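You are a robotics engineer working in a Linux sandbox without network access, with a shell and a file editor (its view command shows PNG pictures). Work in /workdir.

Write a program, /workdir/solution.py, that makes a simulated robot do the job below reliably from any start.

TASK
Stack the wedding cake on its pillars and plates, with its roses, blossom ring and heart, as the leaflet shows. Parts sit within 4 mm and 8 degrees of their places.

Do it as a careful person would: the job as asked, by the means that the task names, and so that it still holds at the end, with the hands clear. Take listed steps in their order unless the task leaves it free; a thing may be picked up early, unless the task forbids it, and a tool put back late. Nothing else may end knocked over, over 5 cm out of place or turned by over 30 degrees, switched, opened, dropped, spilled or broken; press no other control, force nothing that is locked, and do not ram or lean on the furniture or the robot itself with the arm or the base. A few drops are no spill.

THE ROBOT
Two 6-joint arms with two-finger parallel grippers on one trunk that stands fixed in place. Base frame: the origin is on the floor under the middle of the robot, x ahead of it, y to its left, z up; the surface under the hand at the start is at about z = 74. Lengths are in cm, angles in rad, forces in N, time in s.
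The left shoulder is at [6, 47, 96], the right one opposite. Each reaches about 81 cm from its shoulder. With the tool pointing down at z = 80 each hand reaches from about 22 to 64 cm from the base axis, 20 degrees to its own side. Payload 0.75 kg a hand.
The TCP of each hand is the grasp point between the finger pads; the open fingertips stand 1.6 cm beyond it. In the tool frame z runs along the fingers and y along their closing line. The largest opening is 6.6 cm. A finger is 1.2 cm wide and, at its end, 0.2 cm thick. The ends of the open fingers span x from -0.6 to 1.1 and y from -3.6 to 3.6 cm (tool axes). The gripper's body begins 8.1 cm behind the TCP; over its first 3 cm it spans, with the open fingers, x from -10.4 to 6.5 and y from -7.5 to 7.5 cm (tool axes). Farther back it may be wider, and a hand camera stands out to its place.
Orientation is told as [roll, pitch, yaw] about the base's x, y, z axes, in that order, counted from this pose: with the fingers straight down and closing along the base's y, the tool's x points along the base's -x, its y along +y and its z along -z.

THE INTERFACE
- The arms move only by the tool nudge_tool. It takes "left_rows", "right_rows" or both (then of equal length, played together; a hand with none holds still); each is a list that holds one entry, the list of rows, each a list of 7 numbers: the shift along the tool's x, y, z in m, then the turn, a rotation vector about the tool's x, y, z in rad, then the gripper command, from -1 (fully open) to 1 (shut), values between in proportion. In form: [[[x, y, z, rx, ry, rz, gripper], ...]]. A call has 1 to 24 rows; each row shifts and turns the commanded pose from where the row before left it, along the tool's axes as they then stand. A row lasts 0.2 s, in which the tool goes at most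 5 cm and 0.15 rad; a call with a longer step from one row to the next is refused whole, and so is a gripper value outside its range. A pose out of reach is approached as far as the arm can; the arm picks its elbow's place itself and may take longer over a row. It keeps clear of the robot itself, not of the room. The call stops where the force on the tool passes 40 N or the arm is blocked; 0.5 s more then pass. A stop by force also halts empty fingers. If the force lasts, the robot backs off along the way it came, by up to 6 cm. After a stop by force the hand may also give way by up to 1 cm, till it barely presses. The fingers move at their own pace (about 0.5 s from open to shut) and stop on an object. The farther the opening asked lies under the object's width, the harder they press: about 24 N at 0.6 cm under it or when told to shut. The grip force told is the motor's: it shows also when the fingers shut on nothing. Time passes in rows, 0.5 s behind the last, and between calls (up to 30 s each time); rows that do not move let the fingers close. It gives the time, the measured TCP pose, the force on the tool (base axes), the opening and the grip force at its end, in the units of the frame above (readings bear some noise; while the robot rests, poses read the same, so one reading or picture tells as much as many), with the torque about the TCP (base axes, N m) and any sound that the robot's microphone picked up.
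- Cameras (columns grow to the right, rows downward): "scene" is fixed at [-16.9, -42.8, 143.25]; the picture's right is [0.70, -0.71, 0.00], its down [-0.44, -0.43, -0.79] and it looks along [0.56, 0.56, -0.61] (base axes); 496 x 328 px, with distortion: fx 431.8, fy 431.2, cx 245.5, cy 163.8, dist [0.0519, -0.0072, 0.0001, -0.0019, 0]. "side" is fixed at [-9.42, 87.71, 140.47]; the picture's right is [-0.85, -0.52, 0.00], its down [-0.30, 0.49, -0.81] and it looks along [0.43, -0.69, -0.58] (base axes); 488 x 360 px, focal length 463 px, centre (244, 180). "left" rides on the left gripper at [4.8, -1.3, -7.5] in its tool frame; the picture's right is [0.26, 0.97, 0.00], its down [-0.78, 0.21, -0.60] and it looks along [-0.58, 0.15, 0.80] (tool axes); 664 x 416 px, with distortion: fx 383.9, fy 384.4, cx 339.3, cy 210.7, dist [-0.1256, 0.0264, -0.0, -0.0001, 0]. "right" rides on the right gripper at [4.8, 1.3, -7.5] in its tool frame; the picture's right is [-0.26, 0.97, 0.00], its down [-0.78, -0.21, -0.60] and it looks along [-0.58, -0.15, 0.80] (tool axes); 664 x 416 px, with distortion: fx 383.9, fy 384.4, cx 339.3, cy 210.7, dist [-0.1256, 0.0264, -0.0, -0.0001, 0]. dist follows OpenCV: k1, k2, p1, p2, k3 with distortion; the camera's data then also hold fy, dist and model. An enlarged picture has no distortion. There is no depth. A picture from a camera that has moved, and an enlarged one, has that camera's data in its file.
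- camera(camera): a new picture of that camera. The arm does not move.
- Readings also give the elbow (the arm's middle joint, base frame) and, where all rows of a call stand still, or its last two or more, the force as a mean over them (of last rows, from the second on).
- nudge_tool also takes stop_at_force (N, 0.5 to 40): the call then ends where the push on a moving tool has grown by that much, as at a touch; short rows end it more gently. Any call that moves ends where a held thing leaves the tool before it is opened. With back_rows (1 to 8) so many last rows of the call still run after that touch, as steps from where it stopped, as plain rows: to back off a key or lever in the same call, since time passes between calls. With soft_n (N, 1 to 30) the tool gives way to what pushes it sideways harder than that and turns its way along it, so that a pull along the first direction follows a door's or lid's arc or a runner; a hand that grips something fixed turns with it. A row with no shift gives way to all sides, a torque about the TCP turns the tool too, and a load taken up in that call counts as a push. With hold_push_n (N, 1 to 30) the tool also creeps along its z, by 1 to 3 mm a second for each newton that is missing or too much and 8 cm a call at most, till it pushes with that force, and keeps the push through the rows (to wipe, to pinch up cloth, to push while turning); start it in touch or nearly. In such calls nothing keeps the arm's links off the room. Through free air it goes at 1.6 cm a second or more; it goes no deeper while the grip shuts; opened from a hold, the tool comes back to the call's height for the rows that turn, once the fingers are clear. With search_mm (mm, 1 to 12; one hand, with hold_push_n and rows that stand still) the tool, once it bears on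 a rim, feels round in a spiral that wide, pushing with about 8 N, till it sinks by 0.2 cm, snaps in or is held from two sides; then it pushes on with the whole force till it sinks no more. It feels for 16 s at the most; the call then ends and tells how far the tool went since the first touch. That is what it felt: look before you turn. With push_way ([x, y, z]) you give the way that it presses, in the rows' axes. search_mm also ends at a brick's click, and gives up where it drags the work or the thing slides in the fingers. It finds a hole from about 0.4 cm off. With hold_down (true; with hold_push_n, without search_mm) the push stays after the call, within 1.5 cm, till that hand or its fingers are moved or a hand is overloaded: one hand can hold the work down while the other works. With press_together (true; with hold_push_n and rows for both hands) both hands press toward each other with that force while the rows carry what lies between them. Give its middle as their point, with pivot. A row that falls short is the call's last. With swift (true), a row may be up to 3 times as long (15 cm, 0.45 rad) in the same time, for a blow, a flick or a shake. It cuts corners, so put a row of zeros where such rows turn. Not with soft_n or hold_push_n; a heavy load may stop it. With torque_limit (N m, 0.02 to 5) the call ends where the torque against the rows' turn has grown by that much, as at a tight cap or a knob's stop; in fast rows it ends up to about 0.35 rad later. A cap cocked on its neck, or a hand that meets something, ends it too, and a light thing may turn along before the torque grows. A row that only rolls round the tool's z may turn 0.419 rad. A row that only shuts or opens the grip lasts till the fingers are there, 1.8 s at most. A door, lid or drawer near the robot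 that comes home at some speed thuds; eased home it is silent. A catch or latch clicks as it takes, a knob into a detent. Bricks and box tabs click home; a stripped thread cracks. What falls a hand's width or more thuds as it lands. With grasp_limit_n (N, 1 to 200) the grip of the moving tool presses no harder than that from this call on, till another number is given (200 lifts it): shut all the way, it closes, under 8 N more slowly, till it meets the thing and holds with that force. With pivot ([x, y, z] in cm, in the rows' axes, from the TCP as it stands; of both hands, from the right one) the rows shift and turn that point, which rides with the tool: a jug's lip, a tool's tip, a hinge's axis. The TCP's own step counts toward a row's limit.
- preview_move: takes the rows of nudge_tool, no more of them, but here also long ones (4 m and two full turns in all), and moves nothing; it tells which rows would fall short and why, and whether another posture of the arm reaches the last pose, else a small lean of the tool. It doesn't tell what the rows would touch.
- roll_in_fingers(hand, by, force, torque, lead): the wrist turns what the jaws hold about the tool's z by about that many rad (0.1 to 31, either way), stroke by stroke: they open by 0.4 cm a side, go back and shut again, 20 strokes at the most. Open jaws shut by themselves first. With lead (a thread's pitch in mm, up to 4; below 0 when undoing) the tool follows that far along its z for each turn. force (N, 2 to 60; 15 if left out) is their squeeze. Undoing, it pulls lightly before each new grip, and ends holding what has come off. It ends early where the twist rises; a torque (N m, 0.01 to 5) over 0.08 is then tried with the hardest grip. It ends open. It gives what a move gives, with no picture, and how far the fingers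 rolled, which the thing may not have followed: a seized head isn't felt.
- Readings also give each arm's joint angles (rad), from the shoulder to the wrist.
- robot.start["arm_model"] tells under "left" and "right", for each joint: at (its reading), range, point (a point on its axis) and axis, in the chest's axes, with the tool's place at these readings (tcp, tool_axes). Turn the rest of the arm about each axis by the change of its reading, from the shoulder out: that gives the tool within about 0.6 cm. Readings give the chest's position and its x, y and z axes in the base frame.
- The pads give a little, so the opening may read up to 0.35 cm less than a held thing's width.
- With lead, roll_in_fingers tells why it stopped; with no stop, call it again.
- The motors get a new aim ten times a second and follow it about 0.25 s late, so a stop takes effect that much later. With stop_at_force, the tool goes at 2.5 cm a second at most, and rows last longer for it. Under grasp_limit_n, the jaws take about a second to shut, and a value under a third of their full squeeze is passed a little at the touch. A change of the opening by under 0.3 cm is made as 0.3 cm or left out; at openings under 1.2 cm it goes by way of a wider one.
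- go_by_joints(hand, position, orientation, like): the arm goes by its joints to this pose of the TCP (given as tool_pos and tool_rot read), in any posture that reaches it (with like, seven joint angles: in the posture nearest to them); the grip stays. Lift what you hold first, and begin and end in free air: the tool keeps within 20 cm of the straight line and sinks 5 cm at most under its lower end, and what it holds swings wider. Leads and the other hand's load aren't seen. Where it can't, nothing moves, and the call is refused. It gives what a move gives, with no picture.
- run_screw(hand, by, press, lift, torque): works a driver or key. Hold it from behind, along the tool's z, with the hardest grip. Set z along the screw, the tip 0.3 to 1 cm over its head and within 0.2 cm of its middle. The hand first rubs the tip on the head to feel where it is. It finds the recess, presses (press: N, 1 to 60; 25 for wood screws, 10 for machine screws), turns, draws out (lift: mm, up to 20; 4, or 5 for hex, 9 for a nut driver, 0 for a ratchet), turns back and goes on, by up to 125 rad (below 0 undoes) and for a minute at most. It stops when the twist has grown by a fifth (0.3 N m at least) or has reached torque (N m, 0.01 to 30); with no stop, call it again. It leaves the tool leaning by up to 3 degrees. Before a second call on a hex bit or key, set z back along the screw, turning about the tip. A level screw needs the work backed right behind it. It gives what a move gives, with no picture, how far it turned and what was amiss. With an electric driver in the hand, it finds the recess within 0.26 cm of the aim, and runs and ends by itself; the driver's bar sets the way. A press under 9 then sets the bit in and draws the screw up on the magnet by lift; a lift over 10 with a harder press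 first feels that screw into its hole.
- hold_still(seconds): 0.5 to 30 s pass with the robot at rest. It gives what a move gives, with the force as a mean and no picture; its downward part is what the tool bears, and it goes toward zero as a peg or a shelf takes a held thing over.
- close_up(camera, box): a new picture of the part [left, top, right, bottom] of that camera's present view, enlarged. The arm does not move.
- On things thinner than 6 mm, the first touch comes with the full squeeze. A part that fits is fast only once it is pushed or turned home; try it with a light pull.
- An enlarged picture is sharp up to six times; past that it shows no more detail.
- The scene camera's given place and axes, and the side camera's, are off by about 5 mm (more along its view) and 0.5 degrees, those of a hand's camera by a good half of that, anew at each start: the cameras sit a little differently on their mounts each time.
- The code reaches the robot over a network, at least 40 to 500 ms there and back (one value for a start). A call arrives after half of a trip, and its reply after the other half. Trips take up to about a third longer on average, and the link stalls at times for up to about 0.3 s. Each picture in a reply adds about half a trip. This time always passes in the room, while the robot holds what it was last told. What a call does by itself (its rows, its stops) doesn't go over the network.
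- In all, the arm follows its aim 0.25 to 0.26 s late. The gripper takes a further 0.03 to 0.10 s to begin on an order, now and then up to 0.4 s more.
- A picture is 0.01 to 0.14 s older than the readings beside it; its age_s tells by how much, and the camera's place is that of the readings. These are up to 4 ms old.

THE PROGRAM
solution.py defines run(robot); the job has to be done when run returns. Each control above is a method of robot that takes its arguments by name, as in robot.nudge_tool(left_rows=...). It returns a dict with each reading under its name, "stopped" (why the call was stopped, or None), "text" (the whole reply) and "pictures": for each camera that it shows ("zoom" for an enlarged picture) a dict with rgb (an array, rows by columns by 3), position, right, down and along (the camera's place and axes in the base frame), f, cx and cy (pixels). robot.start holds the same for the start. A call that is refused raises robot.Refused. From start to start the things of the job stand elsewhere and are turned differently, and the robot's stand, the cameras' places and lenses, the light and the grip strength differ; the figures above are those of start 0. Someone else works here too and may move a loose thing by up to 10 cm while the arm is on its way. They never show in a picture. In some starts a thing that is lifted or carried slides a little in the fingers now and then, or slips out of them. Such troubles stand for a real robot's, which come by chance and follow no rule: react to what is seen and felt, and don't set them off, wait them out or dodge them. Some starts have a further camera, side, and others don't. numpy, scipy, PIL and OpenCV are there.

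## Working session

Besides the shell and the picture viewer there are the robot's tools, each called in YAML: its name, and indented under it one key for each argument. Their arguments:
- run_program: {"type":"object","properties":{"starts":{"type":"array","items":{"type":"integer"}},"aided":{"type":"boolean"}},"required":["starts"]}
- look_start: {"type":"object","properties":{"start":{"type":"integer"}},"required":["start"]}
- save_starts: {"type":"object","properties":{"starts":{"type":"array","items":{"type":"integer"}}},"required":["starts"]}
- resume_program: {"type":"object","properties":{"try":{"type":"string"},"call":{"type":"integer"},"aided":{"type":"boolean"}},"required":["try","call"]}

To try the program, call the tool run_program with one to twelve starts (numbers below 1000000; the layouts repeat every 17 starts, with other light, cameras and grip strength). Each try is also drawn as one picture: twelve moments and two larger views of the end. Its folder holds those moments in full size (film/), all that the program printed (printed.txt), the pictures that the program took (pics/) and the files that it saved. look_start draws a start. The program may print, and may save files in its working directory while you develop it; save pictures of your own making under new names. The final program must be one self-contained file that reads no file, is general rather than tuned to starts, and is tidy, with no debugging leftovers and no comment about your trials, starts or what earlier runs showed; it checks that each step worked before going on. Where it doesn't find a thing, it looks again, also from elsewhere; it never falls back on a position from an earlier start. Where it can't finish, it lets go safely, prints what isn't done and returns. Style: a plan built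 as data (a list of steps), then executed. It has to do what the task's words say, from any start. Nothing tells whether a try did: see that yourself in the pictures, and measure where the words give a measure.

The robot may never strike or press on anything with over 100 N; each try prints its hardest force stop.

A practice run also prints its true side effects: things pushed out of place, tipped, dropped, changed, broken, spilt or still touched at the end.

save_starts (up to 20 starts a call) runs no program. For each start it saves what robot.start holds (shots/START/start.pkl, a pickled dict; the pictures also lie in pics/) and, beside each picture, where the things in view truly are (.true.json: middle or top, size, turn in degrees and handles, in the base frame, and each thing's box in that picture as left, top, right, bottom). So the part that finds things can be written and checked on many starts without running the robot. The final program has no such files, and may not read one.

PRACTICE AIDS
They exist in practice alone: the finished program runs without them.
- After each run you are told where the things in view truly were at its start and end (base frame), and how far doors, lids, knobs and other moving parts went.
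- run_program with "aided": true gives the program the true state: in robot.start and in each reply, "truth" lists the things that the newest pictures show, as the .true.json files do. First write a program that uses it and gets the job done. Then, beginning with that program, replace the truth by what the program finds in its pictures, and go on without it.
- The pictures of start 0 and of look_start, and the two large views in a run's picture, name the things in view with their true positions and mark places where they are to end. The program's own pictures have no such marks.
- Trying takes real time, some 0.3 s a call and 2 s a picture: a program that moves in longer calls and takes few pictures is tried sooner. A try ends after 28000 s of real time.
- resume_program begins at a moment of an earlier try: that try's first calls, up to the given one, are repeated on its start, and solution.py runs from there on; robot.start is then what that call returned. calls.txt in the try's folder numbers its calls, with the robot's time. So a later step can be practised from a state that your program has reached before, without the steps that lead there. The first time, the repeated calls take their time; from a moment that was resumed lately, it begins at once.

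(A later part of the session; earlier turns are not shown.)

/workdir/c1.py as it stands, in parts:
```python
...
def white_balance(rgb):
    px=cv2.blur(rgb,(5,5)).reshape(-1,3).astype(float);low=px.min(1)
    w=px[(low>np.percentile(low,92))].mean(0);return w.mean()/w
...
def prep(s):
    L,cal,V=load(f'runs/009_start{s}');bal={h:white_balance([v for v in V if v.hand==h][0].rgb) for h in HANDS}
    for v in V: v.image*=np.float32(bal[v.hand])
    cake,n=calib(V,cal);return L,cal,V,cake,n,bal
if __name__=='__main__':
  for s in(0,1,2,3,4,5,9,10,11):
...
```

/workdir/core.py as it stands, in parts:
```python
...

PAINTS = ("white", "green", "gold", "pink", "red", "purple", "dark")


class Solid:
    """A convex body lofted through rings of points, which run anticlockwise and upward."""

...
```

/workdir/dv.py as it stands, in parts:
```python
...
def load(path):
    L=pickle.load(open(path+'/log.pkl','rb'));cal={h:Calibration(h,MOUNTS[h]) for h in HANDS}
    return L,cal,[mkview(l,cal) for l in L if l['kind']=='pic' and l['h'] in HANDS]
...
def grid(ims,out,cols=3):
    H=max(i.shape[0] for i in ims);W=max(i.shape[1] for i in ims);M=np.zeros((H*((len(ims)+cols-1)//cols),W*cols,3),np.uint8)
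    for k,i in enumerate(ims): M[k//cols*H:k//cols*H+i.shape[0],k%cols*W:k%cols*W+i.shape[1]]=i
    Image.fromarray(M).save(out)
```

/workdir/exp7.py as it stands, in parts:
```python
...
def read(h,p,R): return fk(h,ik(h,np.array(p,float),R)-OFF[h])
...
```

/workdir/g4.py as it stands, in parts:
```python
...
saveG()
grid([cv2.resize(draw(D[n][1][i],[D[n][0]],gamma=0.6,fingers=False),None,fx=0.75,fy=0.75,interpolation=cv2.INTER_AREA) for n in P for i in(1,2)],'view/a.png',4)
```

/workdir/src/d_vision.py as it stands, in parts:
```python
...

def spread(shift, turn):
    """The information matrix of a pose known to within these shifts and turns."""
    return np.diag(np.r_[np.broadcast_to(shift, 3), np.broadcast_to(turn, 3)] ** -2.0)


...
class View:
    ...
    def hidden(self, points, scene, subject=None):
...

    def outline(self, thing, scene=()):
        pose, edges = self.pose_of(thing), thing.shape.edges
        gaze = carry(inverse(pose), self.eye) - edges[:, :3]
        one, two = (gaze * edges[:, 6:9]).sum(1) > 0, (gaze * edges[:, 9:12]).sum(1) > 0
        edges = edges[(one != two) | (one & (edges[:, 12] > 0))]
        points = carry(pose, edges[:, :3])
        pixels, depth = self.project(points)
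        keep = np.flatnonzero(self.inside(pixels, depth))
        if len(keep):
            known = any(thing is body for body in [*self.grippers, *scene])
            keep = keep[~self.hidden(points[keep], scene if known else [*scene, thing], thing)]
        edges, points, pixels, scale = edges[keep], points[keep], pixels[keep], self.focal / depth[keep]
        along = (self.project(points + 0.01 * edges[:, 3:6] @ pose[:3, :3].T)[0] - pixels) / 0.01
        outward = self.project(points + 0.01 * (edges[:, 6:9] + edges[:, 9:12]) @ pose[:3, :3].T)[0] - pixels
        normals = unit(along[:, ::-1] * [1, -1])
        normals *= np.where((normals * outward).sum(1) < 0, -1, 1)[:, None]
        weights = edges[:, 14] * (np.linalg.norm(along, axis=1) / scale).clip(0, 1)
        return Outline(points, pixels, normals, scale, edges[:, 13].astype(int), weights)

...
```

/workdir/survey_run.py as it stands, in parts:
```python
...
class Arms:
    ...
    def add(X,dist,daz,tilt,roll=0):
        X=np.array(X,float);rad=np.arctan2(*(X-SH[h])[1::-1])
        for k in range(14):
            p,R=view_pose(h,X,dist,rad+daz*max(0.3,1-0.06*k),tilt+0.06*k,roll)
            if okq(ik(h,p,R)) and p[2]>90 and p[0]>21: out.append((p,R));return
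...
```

```bash
cd /workdir; cat > c2.py <<'E'
from c1 import *
N=400;ims=[]
for S in((0,1,2),(3,4,5),(9,10,11)):
  H=np.zeros((N,N));C=np.zeros((N,N,3))
  for s in S:
    L,cal,V=load(f'runs/009_start{s}');bal={h:white_balance([v for v in V if v.hand==h][0].rgb) for h in HANDS}
    for v in V:
        im=v.image*bal[v.hand];g=np.linalg.norm(cv2.Laplacian(v.image,-1),axis=2);p=im[(im.max(2)>45)]
        t=p.sum(1)+30;a=(p[:,0]-p[:,1])/t;b=(p[:,2]-p[:,1])/t
        i=np.clip(((a+0.2)/0.8*N).astype(int),0,N-1);j=np.clip(((0.35-b)/0.8*N).astype(int),0,N-1)
        np.add.at(H,(j,i),1);np.add.at(C,(j,i),p)
  im=(C/(H[...,None]+1e-9)).clip(0,255);w=(np.log(H+1)/np.log(300)).clip(0,1)[...,None];im=cv2.resize((im*w).astype(np.uint8),(660,660),interpolation=0)
  for k in np.arange(-0.2,0.61,0.1): x=int((k+0.2)/0.8*660);im[:,min(x,659)]=70;cv2.putText(im,f'{k:.1f}',(x+2,650),0,0.4,(255,255,255))
  for k in np.arange(-0.4,0.31,0.1): y=int((0.35-k)/0.8*660);im[y]=70;cv2.putText(im,f'{k:.1f}',(2,y-2),0,0.4,(255,255,255))
  ims.append(im)
grid(ims,'view/a.png',3)
E
python3 c2.py
```

```text
(no output)
```

View /workdir/view/a.png

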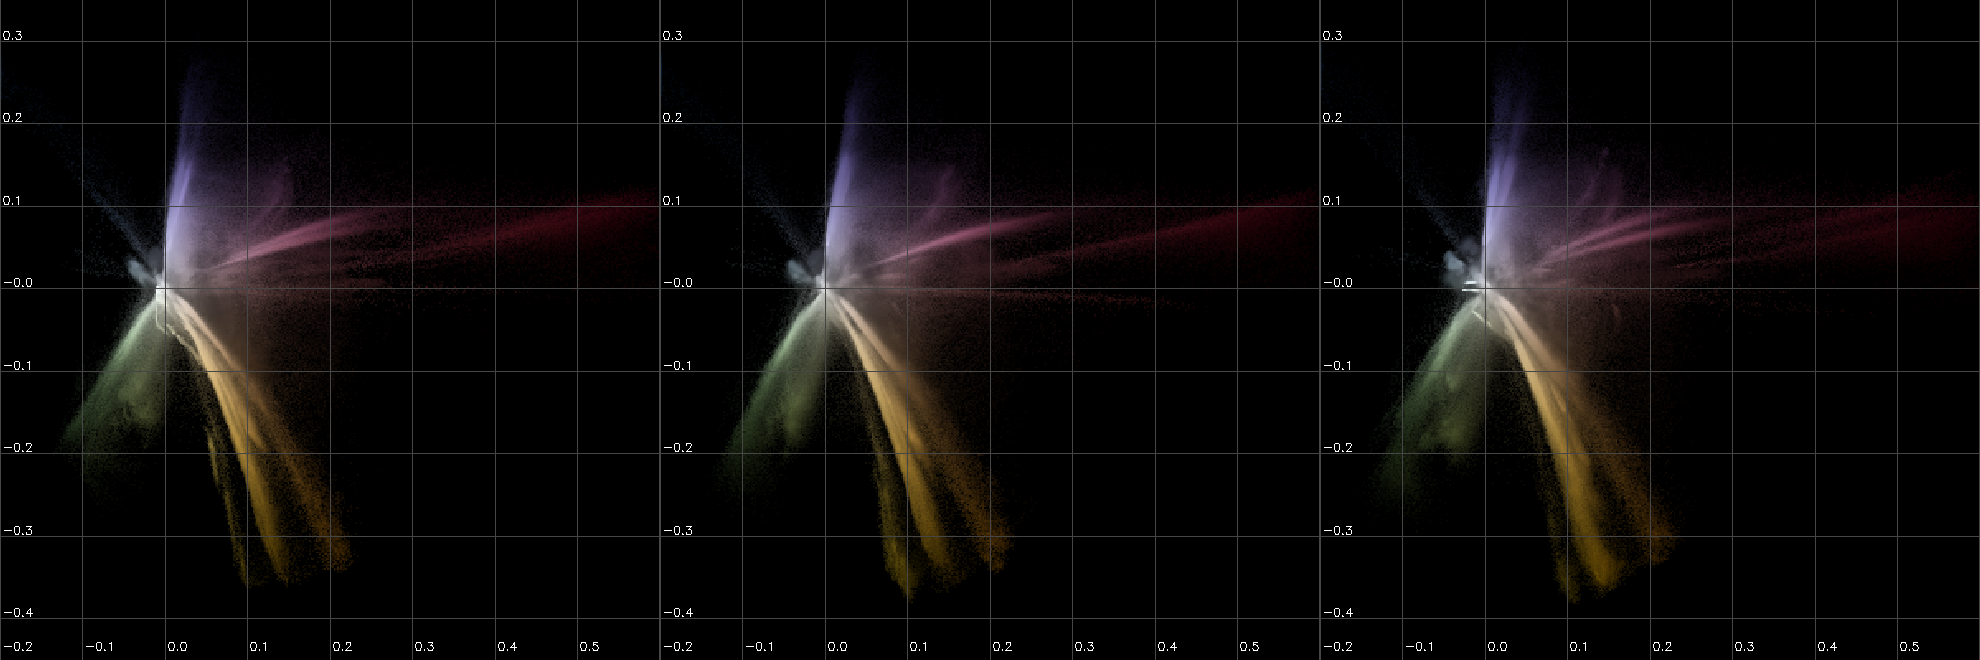

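```bash
cd /workdir; python3 - <<'E'
s=open('src/d_vision.py').read()
s=s.replace('''def spread(shift, turn):''','''def ramp(value, zero, one):
    return np.clip((value - zero) / (one - zero), 0, 1)


def hue_and_tint(colours):
    """Hue in degrees (red 0, blue 90) and its strength, whatever the brightness."""
    total = colours.sum(-1) + 30
    redness, blueness = (colours[..., 0] - colours[..., 1]) / total, (colours[..., 2] - colours[..., 1]) / total
    return np.degrees(np.arctan2(blueness, redness)), np.hypot(redness, blueness)


def paint_match(colours, paints):
    """How well each row of colours suits that row's paint, from 0 to 1."""
    hue, tint = hue_and_tint(colours)
    middle, width, least, most = PAINT_RANGES[paints].T.reshape(4, -1, *[1] * (hue.ndim - 1))
    return ramp(abs(hue - middle), width + 10, width) * ramp(tint, least / 2 - 0.01, least) * ramp(tint, 2 * most, most)


def spread(shift, turn):''')
s=s.replace('''    def outline(self, thing''','''    def open_pixels(self, scene, height):
        """A picture-sized mask of where the level plane at this height is in plain sight."""
        width, rows = self.size // 5
        pixels = (np.dstack(np.meshgrid(np.arange(width), np.arange(rows))) + 0.5) * self.size / [width, rows] - 0.5
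        rays = self.rays(pixels.reshape(-1, 2))
        reach = (height - self.eye[2]) / rays[:, 2].clip(None, -1e-3)
        free = (reach > 0) & (reach < 55) & ~self.hidden(self.eye + rays * reach.clip(1, 55)[:, None], scene)
        return cv2.resize(cv2.erode(free.reshape(rows, width).astype(np.float32), np.ones((2, 2))), tuple(self.size))

    def outline(self, thing''')
open('src/d_vision.py','w').write(s)
s=open('src/b_solids.py').read()
s=s.replace('''"purple", "dark")
''','''"purple", "dark")
PAINT_RANGES = np.float32([  # hue, its half range, least and most tint
    (0, 180, 0, 0.08), (-122, 24, 0.035, 1), (-66, 14, 0.07, 1), (26, 20, 0.07, 0.3), (8, 10, 0.22, 1),
    (83, 10, 0.05, 1), (0, 180, 0, 1)])
''')
open('src/b_solids.py','w').write(s)
E
cat > mk.sh <<'E'
cat src/a_frames.py src/b_solids.py src/d_vision.py > core.py
echo 'SHAPES={}' >> core.py
E
sh mk.sh; cat > c3.py <<'E'
from c1 import *
def ortho(V,z,scene,o=(16,-48),n=(540,1200),cell=0.1):
    tot=0;cnt=1e-3
    for v in V:
        K=np.array([[v.focal,0,v.centre[0]],[0,v.focal,v.centre[1]],[0,0,1]])
        H=K@v.camera[:3,:3].T@np.array([[0,cell,o[0]-v.eye[0]],[cell,0,o[1]-v.eye[1]],[0,0,z-v.eye[2]]])
        m=v.open_pixels(scene,z)[...,None]
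        w=cv2.warpPerspective(np.dstack([v.image*m,m]),H,n[::-1],flags=cv2.INTER_LINEAR|cv2.WARP_INVERSE_MAP)
        jj,ii=np.meshgrid(np.arange(n[1]),np.arange(n[0]));w*=(H[2,0]*jj+H[2,1]*ii+H[2,2]>3)[...,None]
        tot=tot+w[...,:3];cnt=cnt+w[...,3:]
    return (tot/cnt).clip(0,255).astype(np.uint8),cnt[...,0]
if __name__=='__main__':
    ims=[]
    for s in(4,10):
        L,cal,V,cake,n,bal=prep(s);print(cake.score,cake.place)
        im,c=ortho(V,75.3,[cake]);im=cv2.resize(im,None,fx=1.6,fy=1.6)
        for x in range(20,70,5): cv2.putText(im,f'-{x}',(0,int((x-16)*16)+4),0,0.45,(255,0,0))
        for y in range(-45,70,5): cv2.putText(im,f'|{y}',(int((y+48)*16)-2,12),0,0.45,(255,0,0))
        ims.append(im)
    grid(ims,'view/a.png',1)
E
python3 c3.py
```

```text
0.6402360674082013 [32.91  9.67 74.  ]
0.6481128220813747 [40.98  5.13 74.  ]
```

View /workdir/view/a.png

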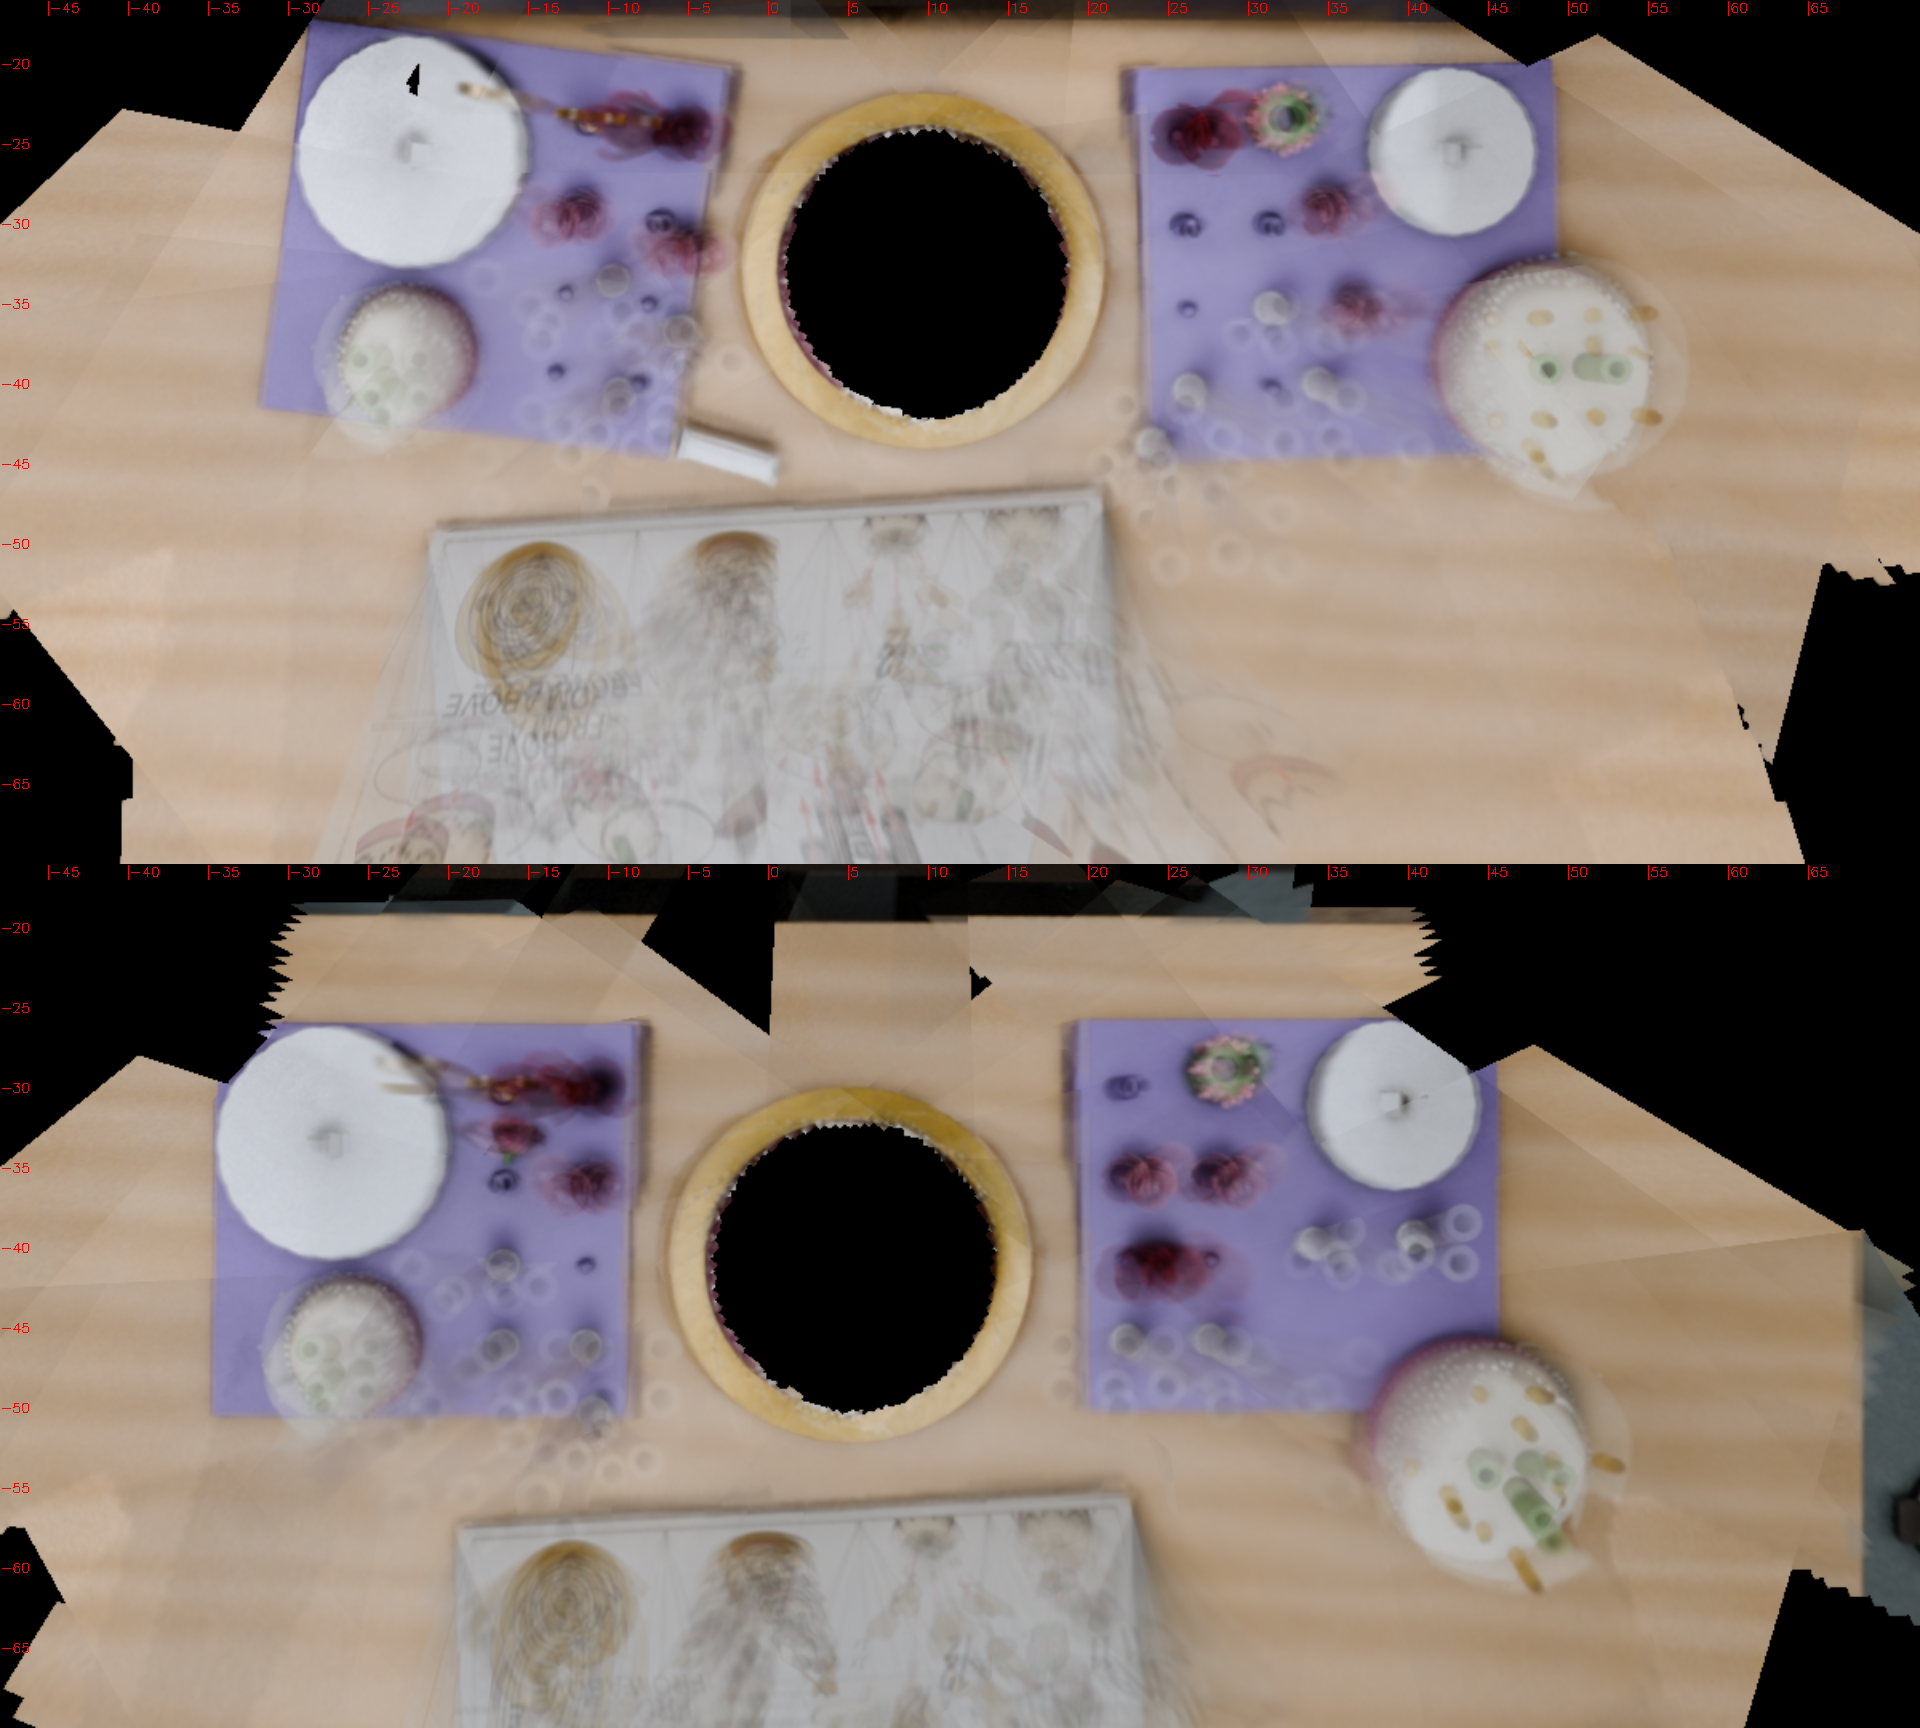

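```bash
cd /workdir; ls; wc -l src/*.py; cat mk.sh; cat src/a_frames.py
```

```text
G.pkl
base.py
c1.py
c2.py
c3.py
cal7.pkl
core.py
dv.py
exp7.py
f1.py
g1.py
g2.py
g3.py
g4.py
geo.py
gfit.py
held.pkl
kin.py
mk.sh
mont.py
pics
plot.py
runs
shots
solution.py
src
start0
surv.py
survey_run.py
t1.py
t2.py
t3.py
t4.py
view
  210 src/a_frames.py
   97 src/b_solids.py
  311 src/d_vision.py
  618 total
cat src/a_frames.py src/b_solids.py src/d_vision.py > core.py
echo 'SHAPES={}' >> core.py
"""Stacks the wedding cake as its leaflet shows.

Everything is found in the hand cameras' pictures by fitting solid models to their edges. A survey
calibrates both arms on the bottom tier and finds the parts. Each part is then grasped, held over
its place, measured there by both cameras, lowered in, released and checked. Lengths are in cm.
"""
from dataclasses import dataclass

import cv2
import numpy as np
from scipy import ndimage
from scipy.spatial.transform import Rotation

HANDS = ("left", "right")
OTHER = {"left": "right", "right": "left"}
UP = np.array([0.0, 0.0, 1.0])
TABLE = 74.0
TRAY_TOP = TABLE + 0.8
WIDE_OPEN = 6.6


# ---------------------------------------------------------------- frames

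def unit(v):
    return v / (np.linalg.norm(v, axis=-1, keepdims=True) + 1e-12)


def cross(a, b):
    return a[..., [1, 2, 0]] * b[..., [2, 0, 1]] - a[..., [2, 0, 1]] * b[..., [1, 2, 0]]


def about(axis, angle):
    """Rotation matrices about the x, y or z axis (0, 1, 2)."""
    c, s = np.cos(angle), np.sin(angle)
    i, j = (axis + 1) % 3, (axis + 2) % 3
    turn = np.zeros(np.shape(angle) + (3, 3))
    turn[..., axis, axis] = 1
    turn[..., i, i] = turn[..., j, j] = c
    turn[..., j, i], turn[..., i, j] = s, -s
    return turn


def frame(place=(0, 0, 0), turn=np.eye(3)):
    place = np.asarray(place, float)
    pose = np.zeros(np.broadcast_shapes(place.shape[:-1], turn.shape[:-2]) + (4, 4))
    pose[..., :3, :3], pose[..., :3, 3], pose[..., 3, 3] = turn, place, 1
    return pose


def standing(place, yaw=0.0):
    return frame(place, about(2, yaw))


def pointing(place, axis):
    """A frame whose z runs along the axis and whose y is level."""
    axis = unit(np.asarray(axis, float))
    return frame(place, about(2, np.arctan2(axis[1], axis[0])) @ about(1, np.arccos(np.clip(axis[2], -1, 1))))


def inverse(pose):
    back = np.swapaxes(pose[..., :3, :3], -1, -2)
    return frame(-(back @ pose[..., :3, 3:])[..., 0], back)


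def carry(pose, points):
    return np.asarray(points, float) @ np.swapaxes(pose[..., :3, :3], -1, -2) + (
        pose[..., None, :3, 3] if np.ndim(points) > 1 else pose[..., :3, 3])


def shifted(pose, shift):
    moved = pose.copy()
    moved[..., :3, 3] += shift
    return moved


def twisted(pose, twist):
    """Shifts a pose by twist[:3] and turns it about its own origin by twist[3:]."""
    return frame(pose[:3, 3] + twist[:3], cv2.Rodrigues(np.array(twist[3:], float))[0] @ pose[:3, :3])


def twist_between(start, end):
    turn = Rotation.from_matrix(end[:3, :3] @ start[:3, :3].T).as_rotvec()
    return np.r_[end[:3, 3] - start[:3, 3], turn]


def yaw_of(pose):
    return np.arctan2(pose[1, 0] - pose[0, 1], pose[0, 0] + pose[1, 1])


def lean_of(pose):
    return np.arccos(np.clip(pose[2, 2], -1, 1))


def wrapped(angle, period=2 * np.pi):
    return (angle + period / 2) % period - period / 2


def circle(radius, count, phase=0.0):
    angles = phase + 2 * np.pi * np.arange(count) / count
    return radius * np.c_[np.cos(angles), np.sin(angles)]


# ---------------------------------------------------------------- kinematics

SHOULDER = {"left": np.array([6.0, 47.0, 96.0]), "right": np.array([6.0, -47.0, 96.0])}
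SIDE = {"left": 1, "right": -1}
UPPER_ARM, FOREARM, WRIST_TO_TCP = np.array([5.955, 0.0, 30.0]), 30.0, 19.97
JOINT_LOW = np.array([-3.054, -1.815, 0.035, -3.054, -1.833, -3.054])
JOINT_HIGH = np.array([3.054, 1.222, 3.107, 3.054, 2.199, 3.054])
FLANGE_TO_TOOL = np.array([[0, 0, 1.0], [0, 1, 0], [-1, 0, 0]])
FINGERS_DOWN = np.diag([-1.0, 1.0, -1.0])


def chain(hand, q):
    """The tool's pose, and each joint's axis and a point on it."""
    sign = -SIDE[hand]
    waist = about(2, sign * q[0])
    upper = waist @ about(1, q[1])
    fore = upper @ about(1, q[2] - np.pi / 2)
    rolled = fore @ about(0, sign * q[3])
    bent = rolled @ about(1, q[4])
    elbow = SHOULDER[hand] + upper @ UPPER_ARM
    wrist = elbow + fore[:, 0] * FOREARM
    tool = frame(wrist + bent[:, 0] * WRIST_TO_TCP, bent @ about(0, sign * q[5]) @ FLANGE_TO_TOOL)
    axes = np.array([sign * UP, waist[:, 1], waist[:, 1], sign * fore[:, 0], rolled[:, 1], sign * bent[:, 0]])
    return tool, axes, np.array([SHOULDER[hand], SHOULDER[hand], elbow, wrist, wrist, wrist])


def joints_for(hand, tool):
    """Elbow-up joint angles for tool poses; NaN where they are out of reach."""
    sign = -SIDE[hand]
    wrist = tool[..., :3, 3] - tool[..., :3, 2] * WRIST_TO_TCP - SHOULDER[hand]
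    waist, radius = np.arctan2(wrist[..., 1], wrist[..., 0]), np.hypot(wrist[..., 0], wrist[..., 1])
    upper, kink = np.linalg.norm(UPPER_ARM), np.arctan2(UPPER_ARM[0], UPPER_ARM[2])
    cosine = ((wrist ** 2).sum(-1) - upper ** 2 - FOREARM ** 2) / (2 * upper * FOREARM)
    bend = np.arccos(np.where(abs(cosine) <= 1, cosine, np.nan))
    shoulder = (np.arctan2(radius, wrist[..., 2]) - kink
                - np.arctan2(FOREARM * np.sin(bend), upper + FOREARM * np.cos(bend)))
    fore = about(2, waist) @ about(1, shoulder + bend + kink - np.pi / 2)
    rest = np.swapaxes(fore, -1, -2) @ tool[..., :3, :3] @ FLANGE_TO_TOOL.T
    return np.stack([sign * waist, shoulder, bend + kink,
                     sign * np.arctan2(rest[..., 1, 0], -rest[..., 2, 0]),
                     np.arccos(np.clip(rest[..., 0, 0], -1, 1)),
                     sign * np.arctan2(rest[..., 0, 1], rest[..., 0, 2])], -1)


def tool_turn(heading, tilt, roll=0.0):
    """Fingers tilted from straight down toward the heading; at roll 0 the camera is underneath."""
    return about(2, heading) @ about(1, -np.asarray(tilt)) @ FINGERS_DOWN @ about(2, roll)


def read_pose(reply, hand):
    return frame(reply[hand + "_tool_pos"],
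                 Rotation.from_euler("xyz", reply[hand + "_tool_rot"]).as_matrix() @ FINGERS_DOWN)


def camera_pose(picture):
    axes = np.array([picture["right"], picture["down"], picture["along"]], float).T
    return frame(picture["position"], Rotation.from_matrix(axes).as_matrix())


class Calibration:
    """Where an arm's tool and camera truly are: joint offsets, sag under gravity and the camera's seat."""

    SPREAD = np.r_[[0.02] * 3, [0.04] * 3, 0.0005, 0.001, 0.02, 0.02, [0.3] * 3, [0.008] * 3]

    def __init__(self, hand, mount):
        self.hand, self.given_mount = hand, mount
        self.values = np.zeros(16)
        self.info = np.diag(self.SPREAD ** -2.0)

    def loads(self, q):
        tool, axes, points = chain(self.hand, q)
        masses = ((0.8, (points[1] + points[2]) / 2, 2), (0.9, (points[2] + points[3]) / 2, 3),
                  (1.0, points[3] + 8 * tool[:3, 2] - tool[:3, 0], 6))
        torque = np.zeros(6)
        for mass, centre, carriers in masses:
            torque[:carriers] += (cross(centre - points, -0.0981 * mass * UP) * axes).sum(1)[:carriers]
        return np.diag(torque)[:, 1:5]

    def offsets(self, q):
        return self.values[:6] + self.loads(q) @ self.values[6:10]

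    def tool(self, q):
        return chain(self.hand, q + self.offsets(q))[0]

    def joints(self, tool):
        """The joint readings at which the tool truly has this pose."""
        q = joints_for(self.hand, tool)
        return q - self.offsets(q - self.values[:6])

    def mount(self):
        return twisted(self.given_mount, self.values[10:])

    def sensitivity(self, q):
        """How the values move the tool, and the camera besides, as twists about the TCP."""
        tool, axes, points = chain(self.hand, q + self.offsets(q))
        by_joint = np.vstack([cross(axes, tool[:3, 3] - points).T, axes.T])
        turn = tool[:3, :3]
        seat = np.zeros((6, 16))
        seat[:3, 10:13] = seat[3:, 13:] = turn
        seat[:3, 13:] = cross(turn @ self.mount()[:3, 3], turn.T).T
        return np.hstack([by_joint, by_joint @ self.loads(q), np.zeros((6, 6))]), seat

    def error(self):
        return self.values

    def update(self, step):
        self.values = self.values + step
```

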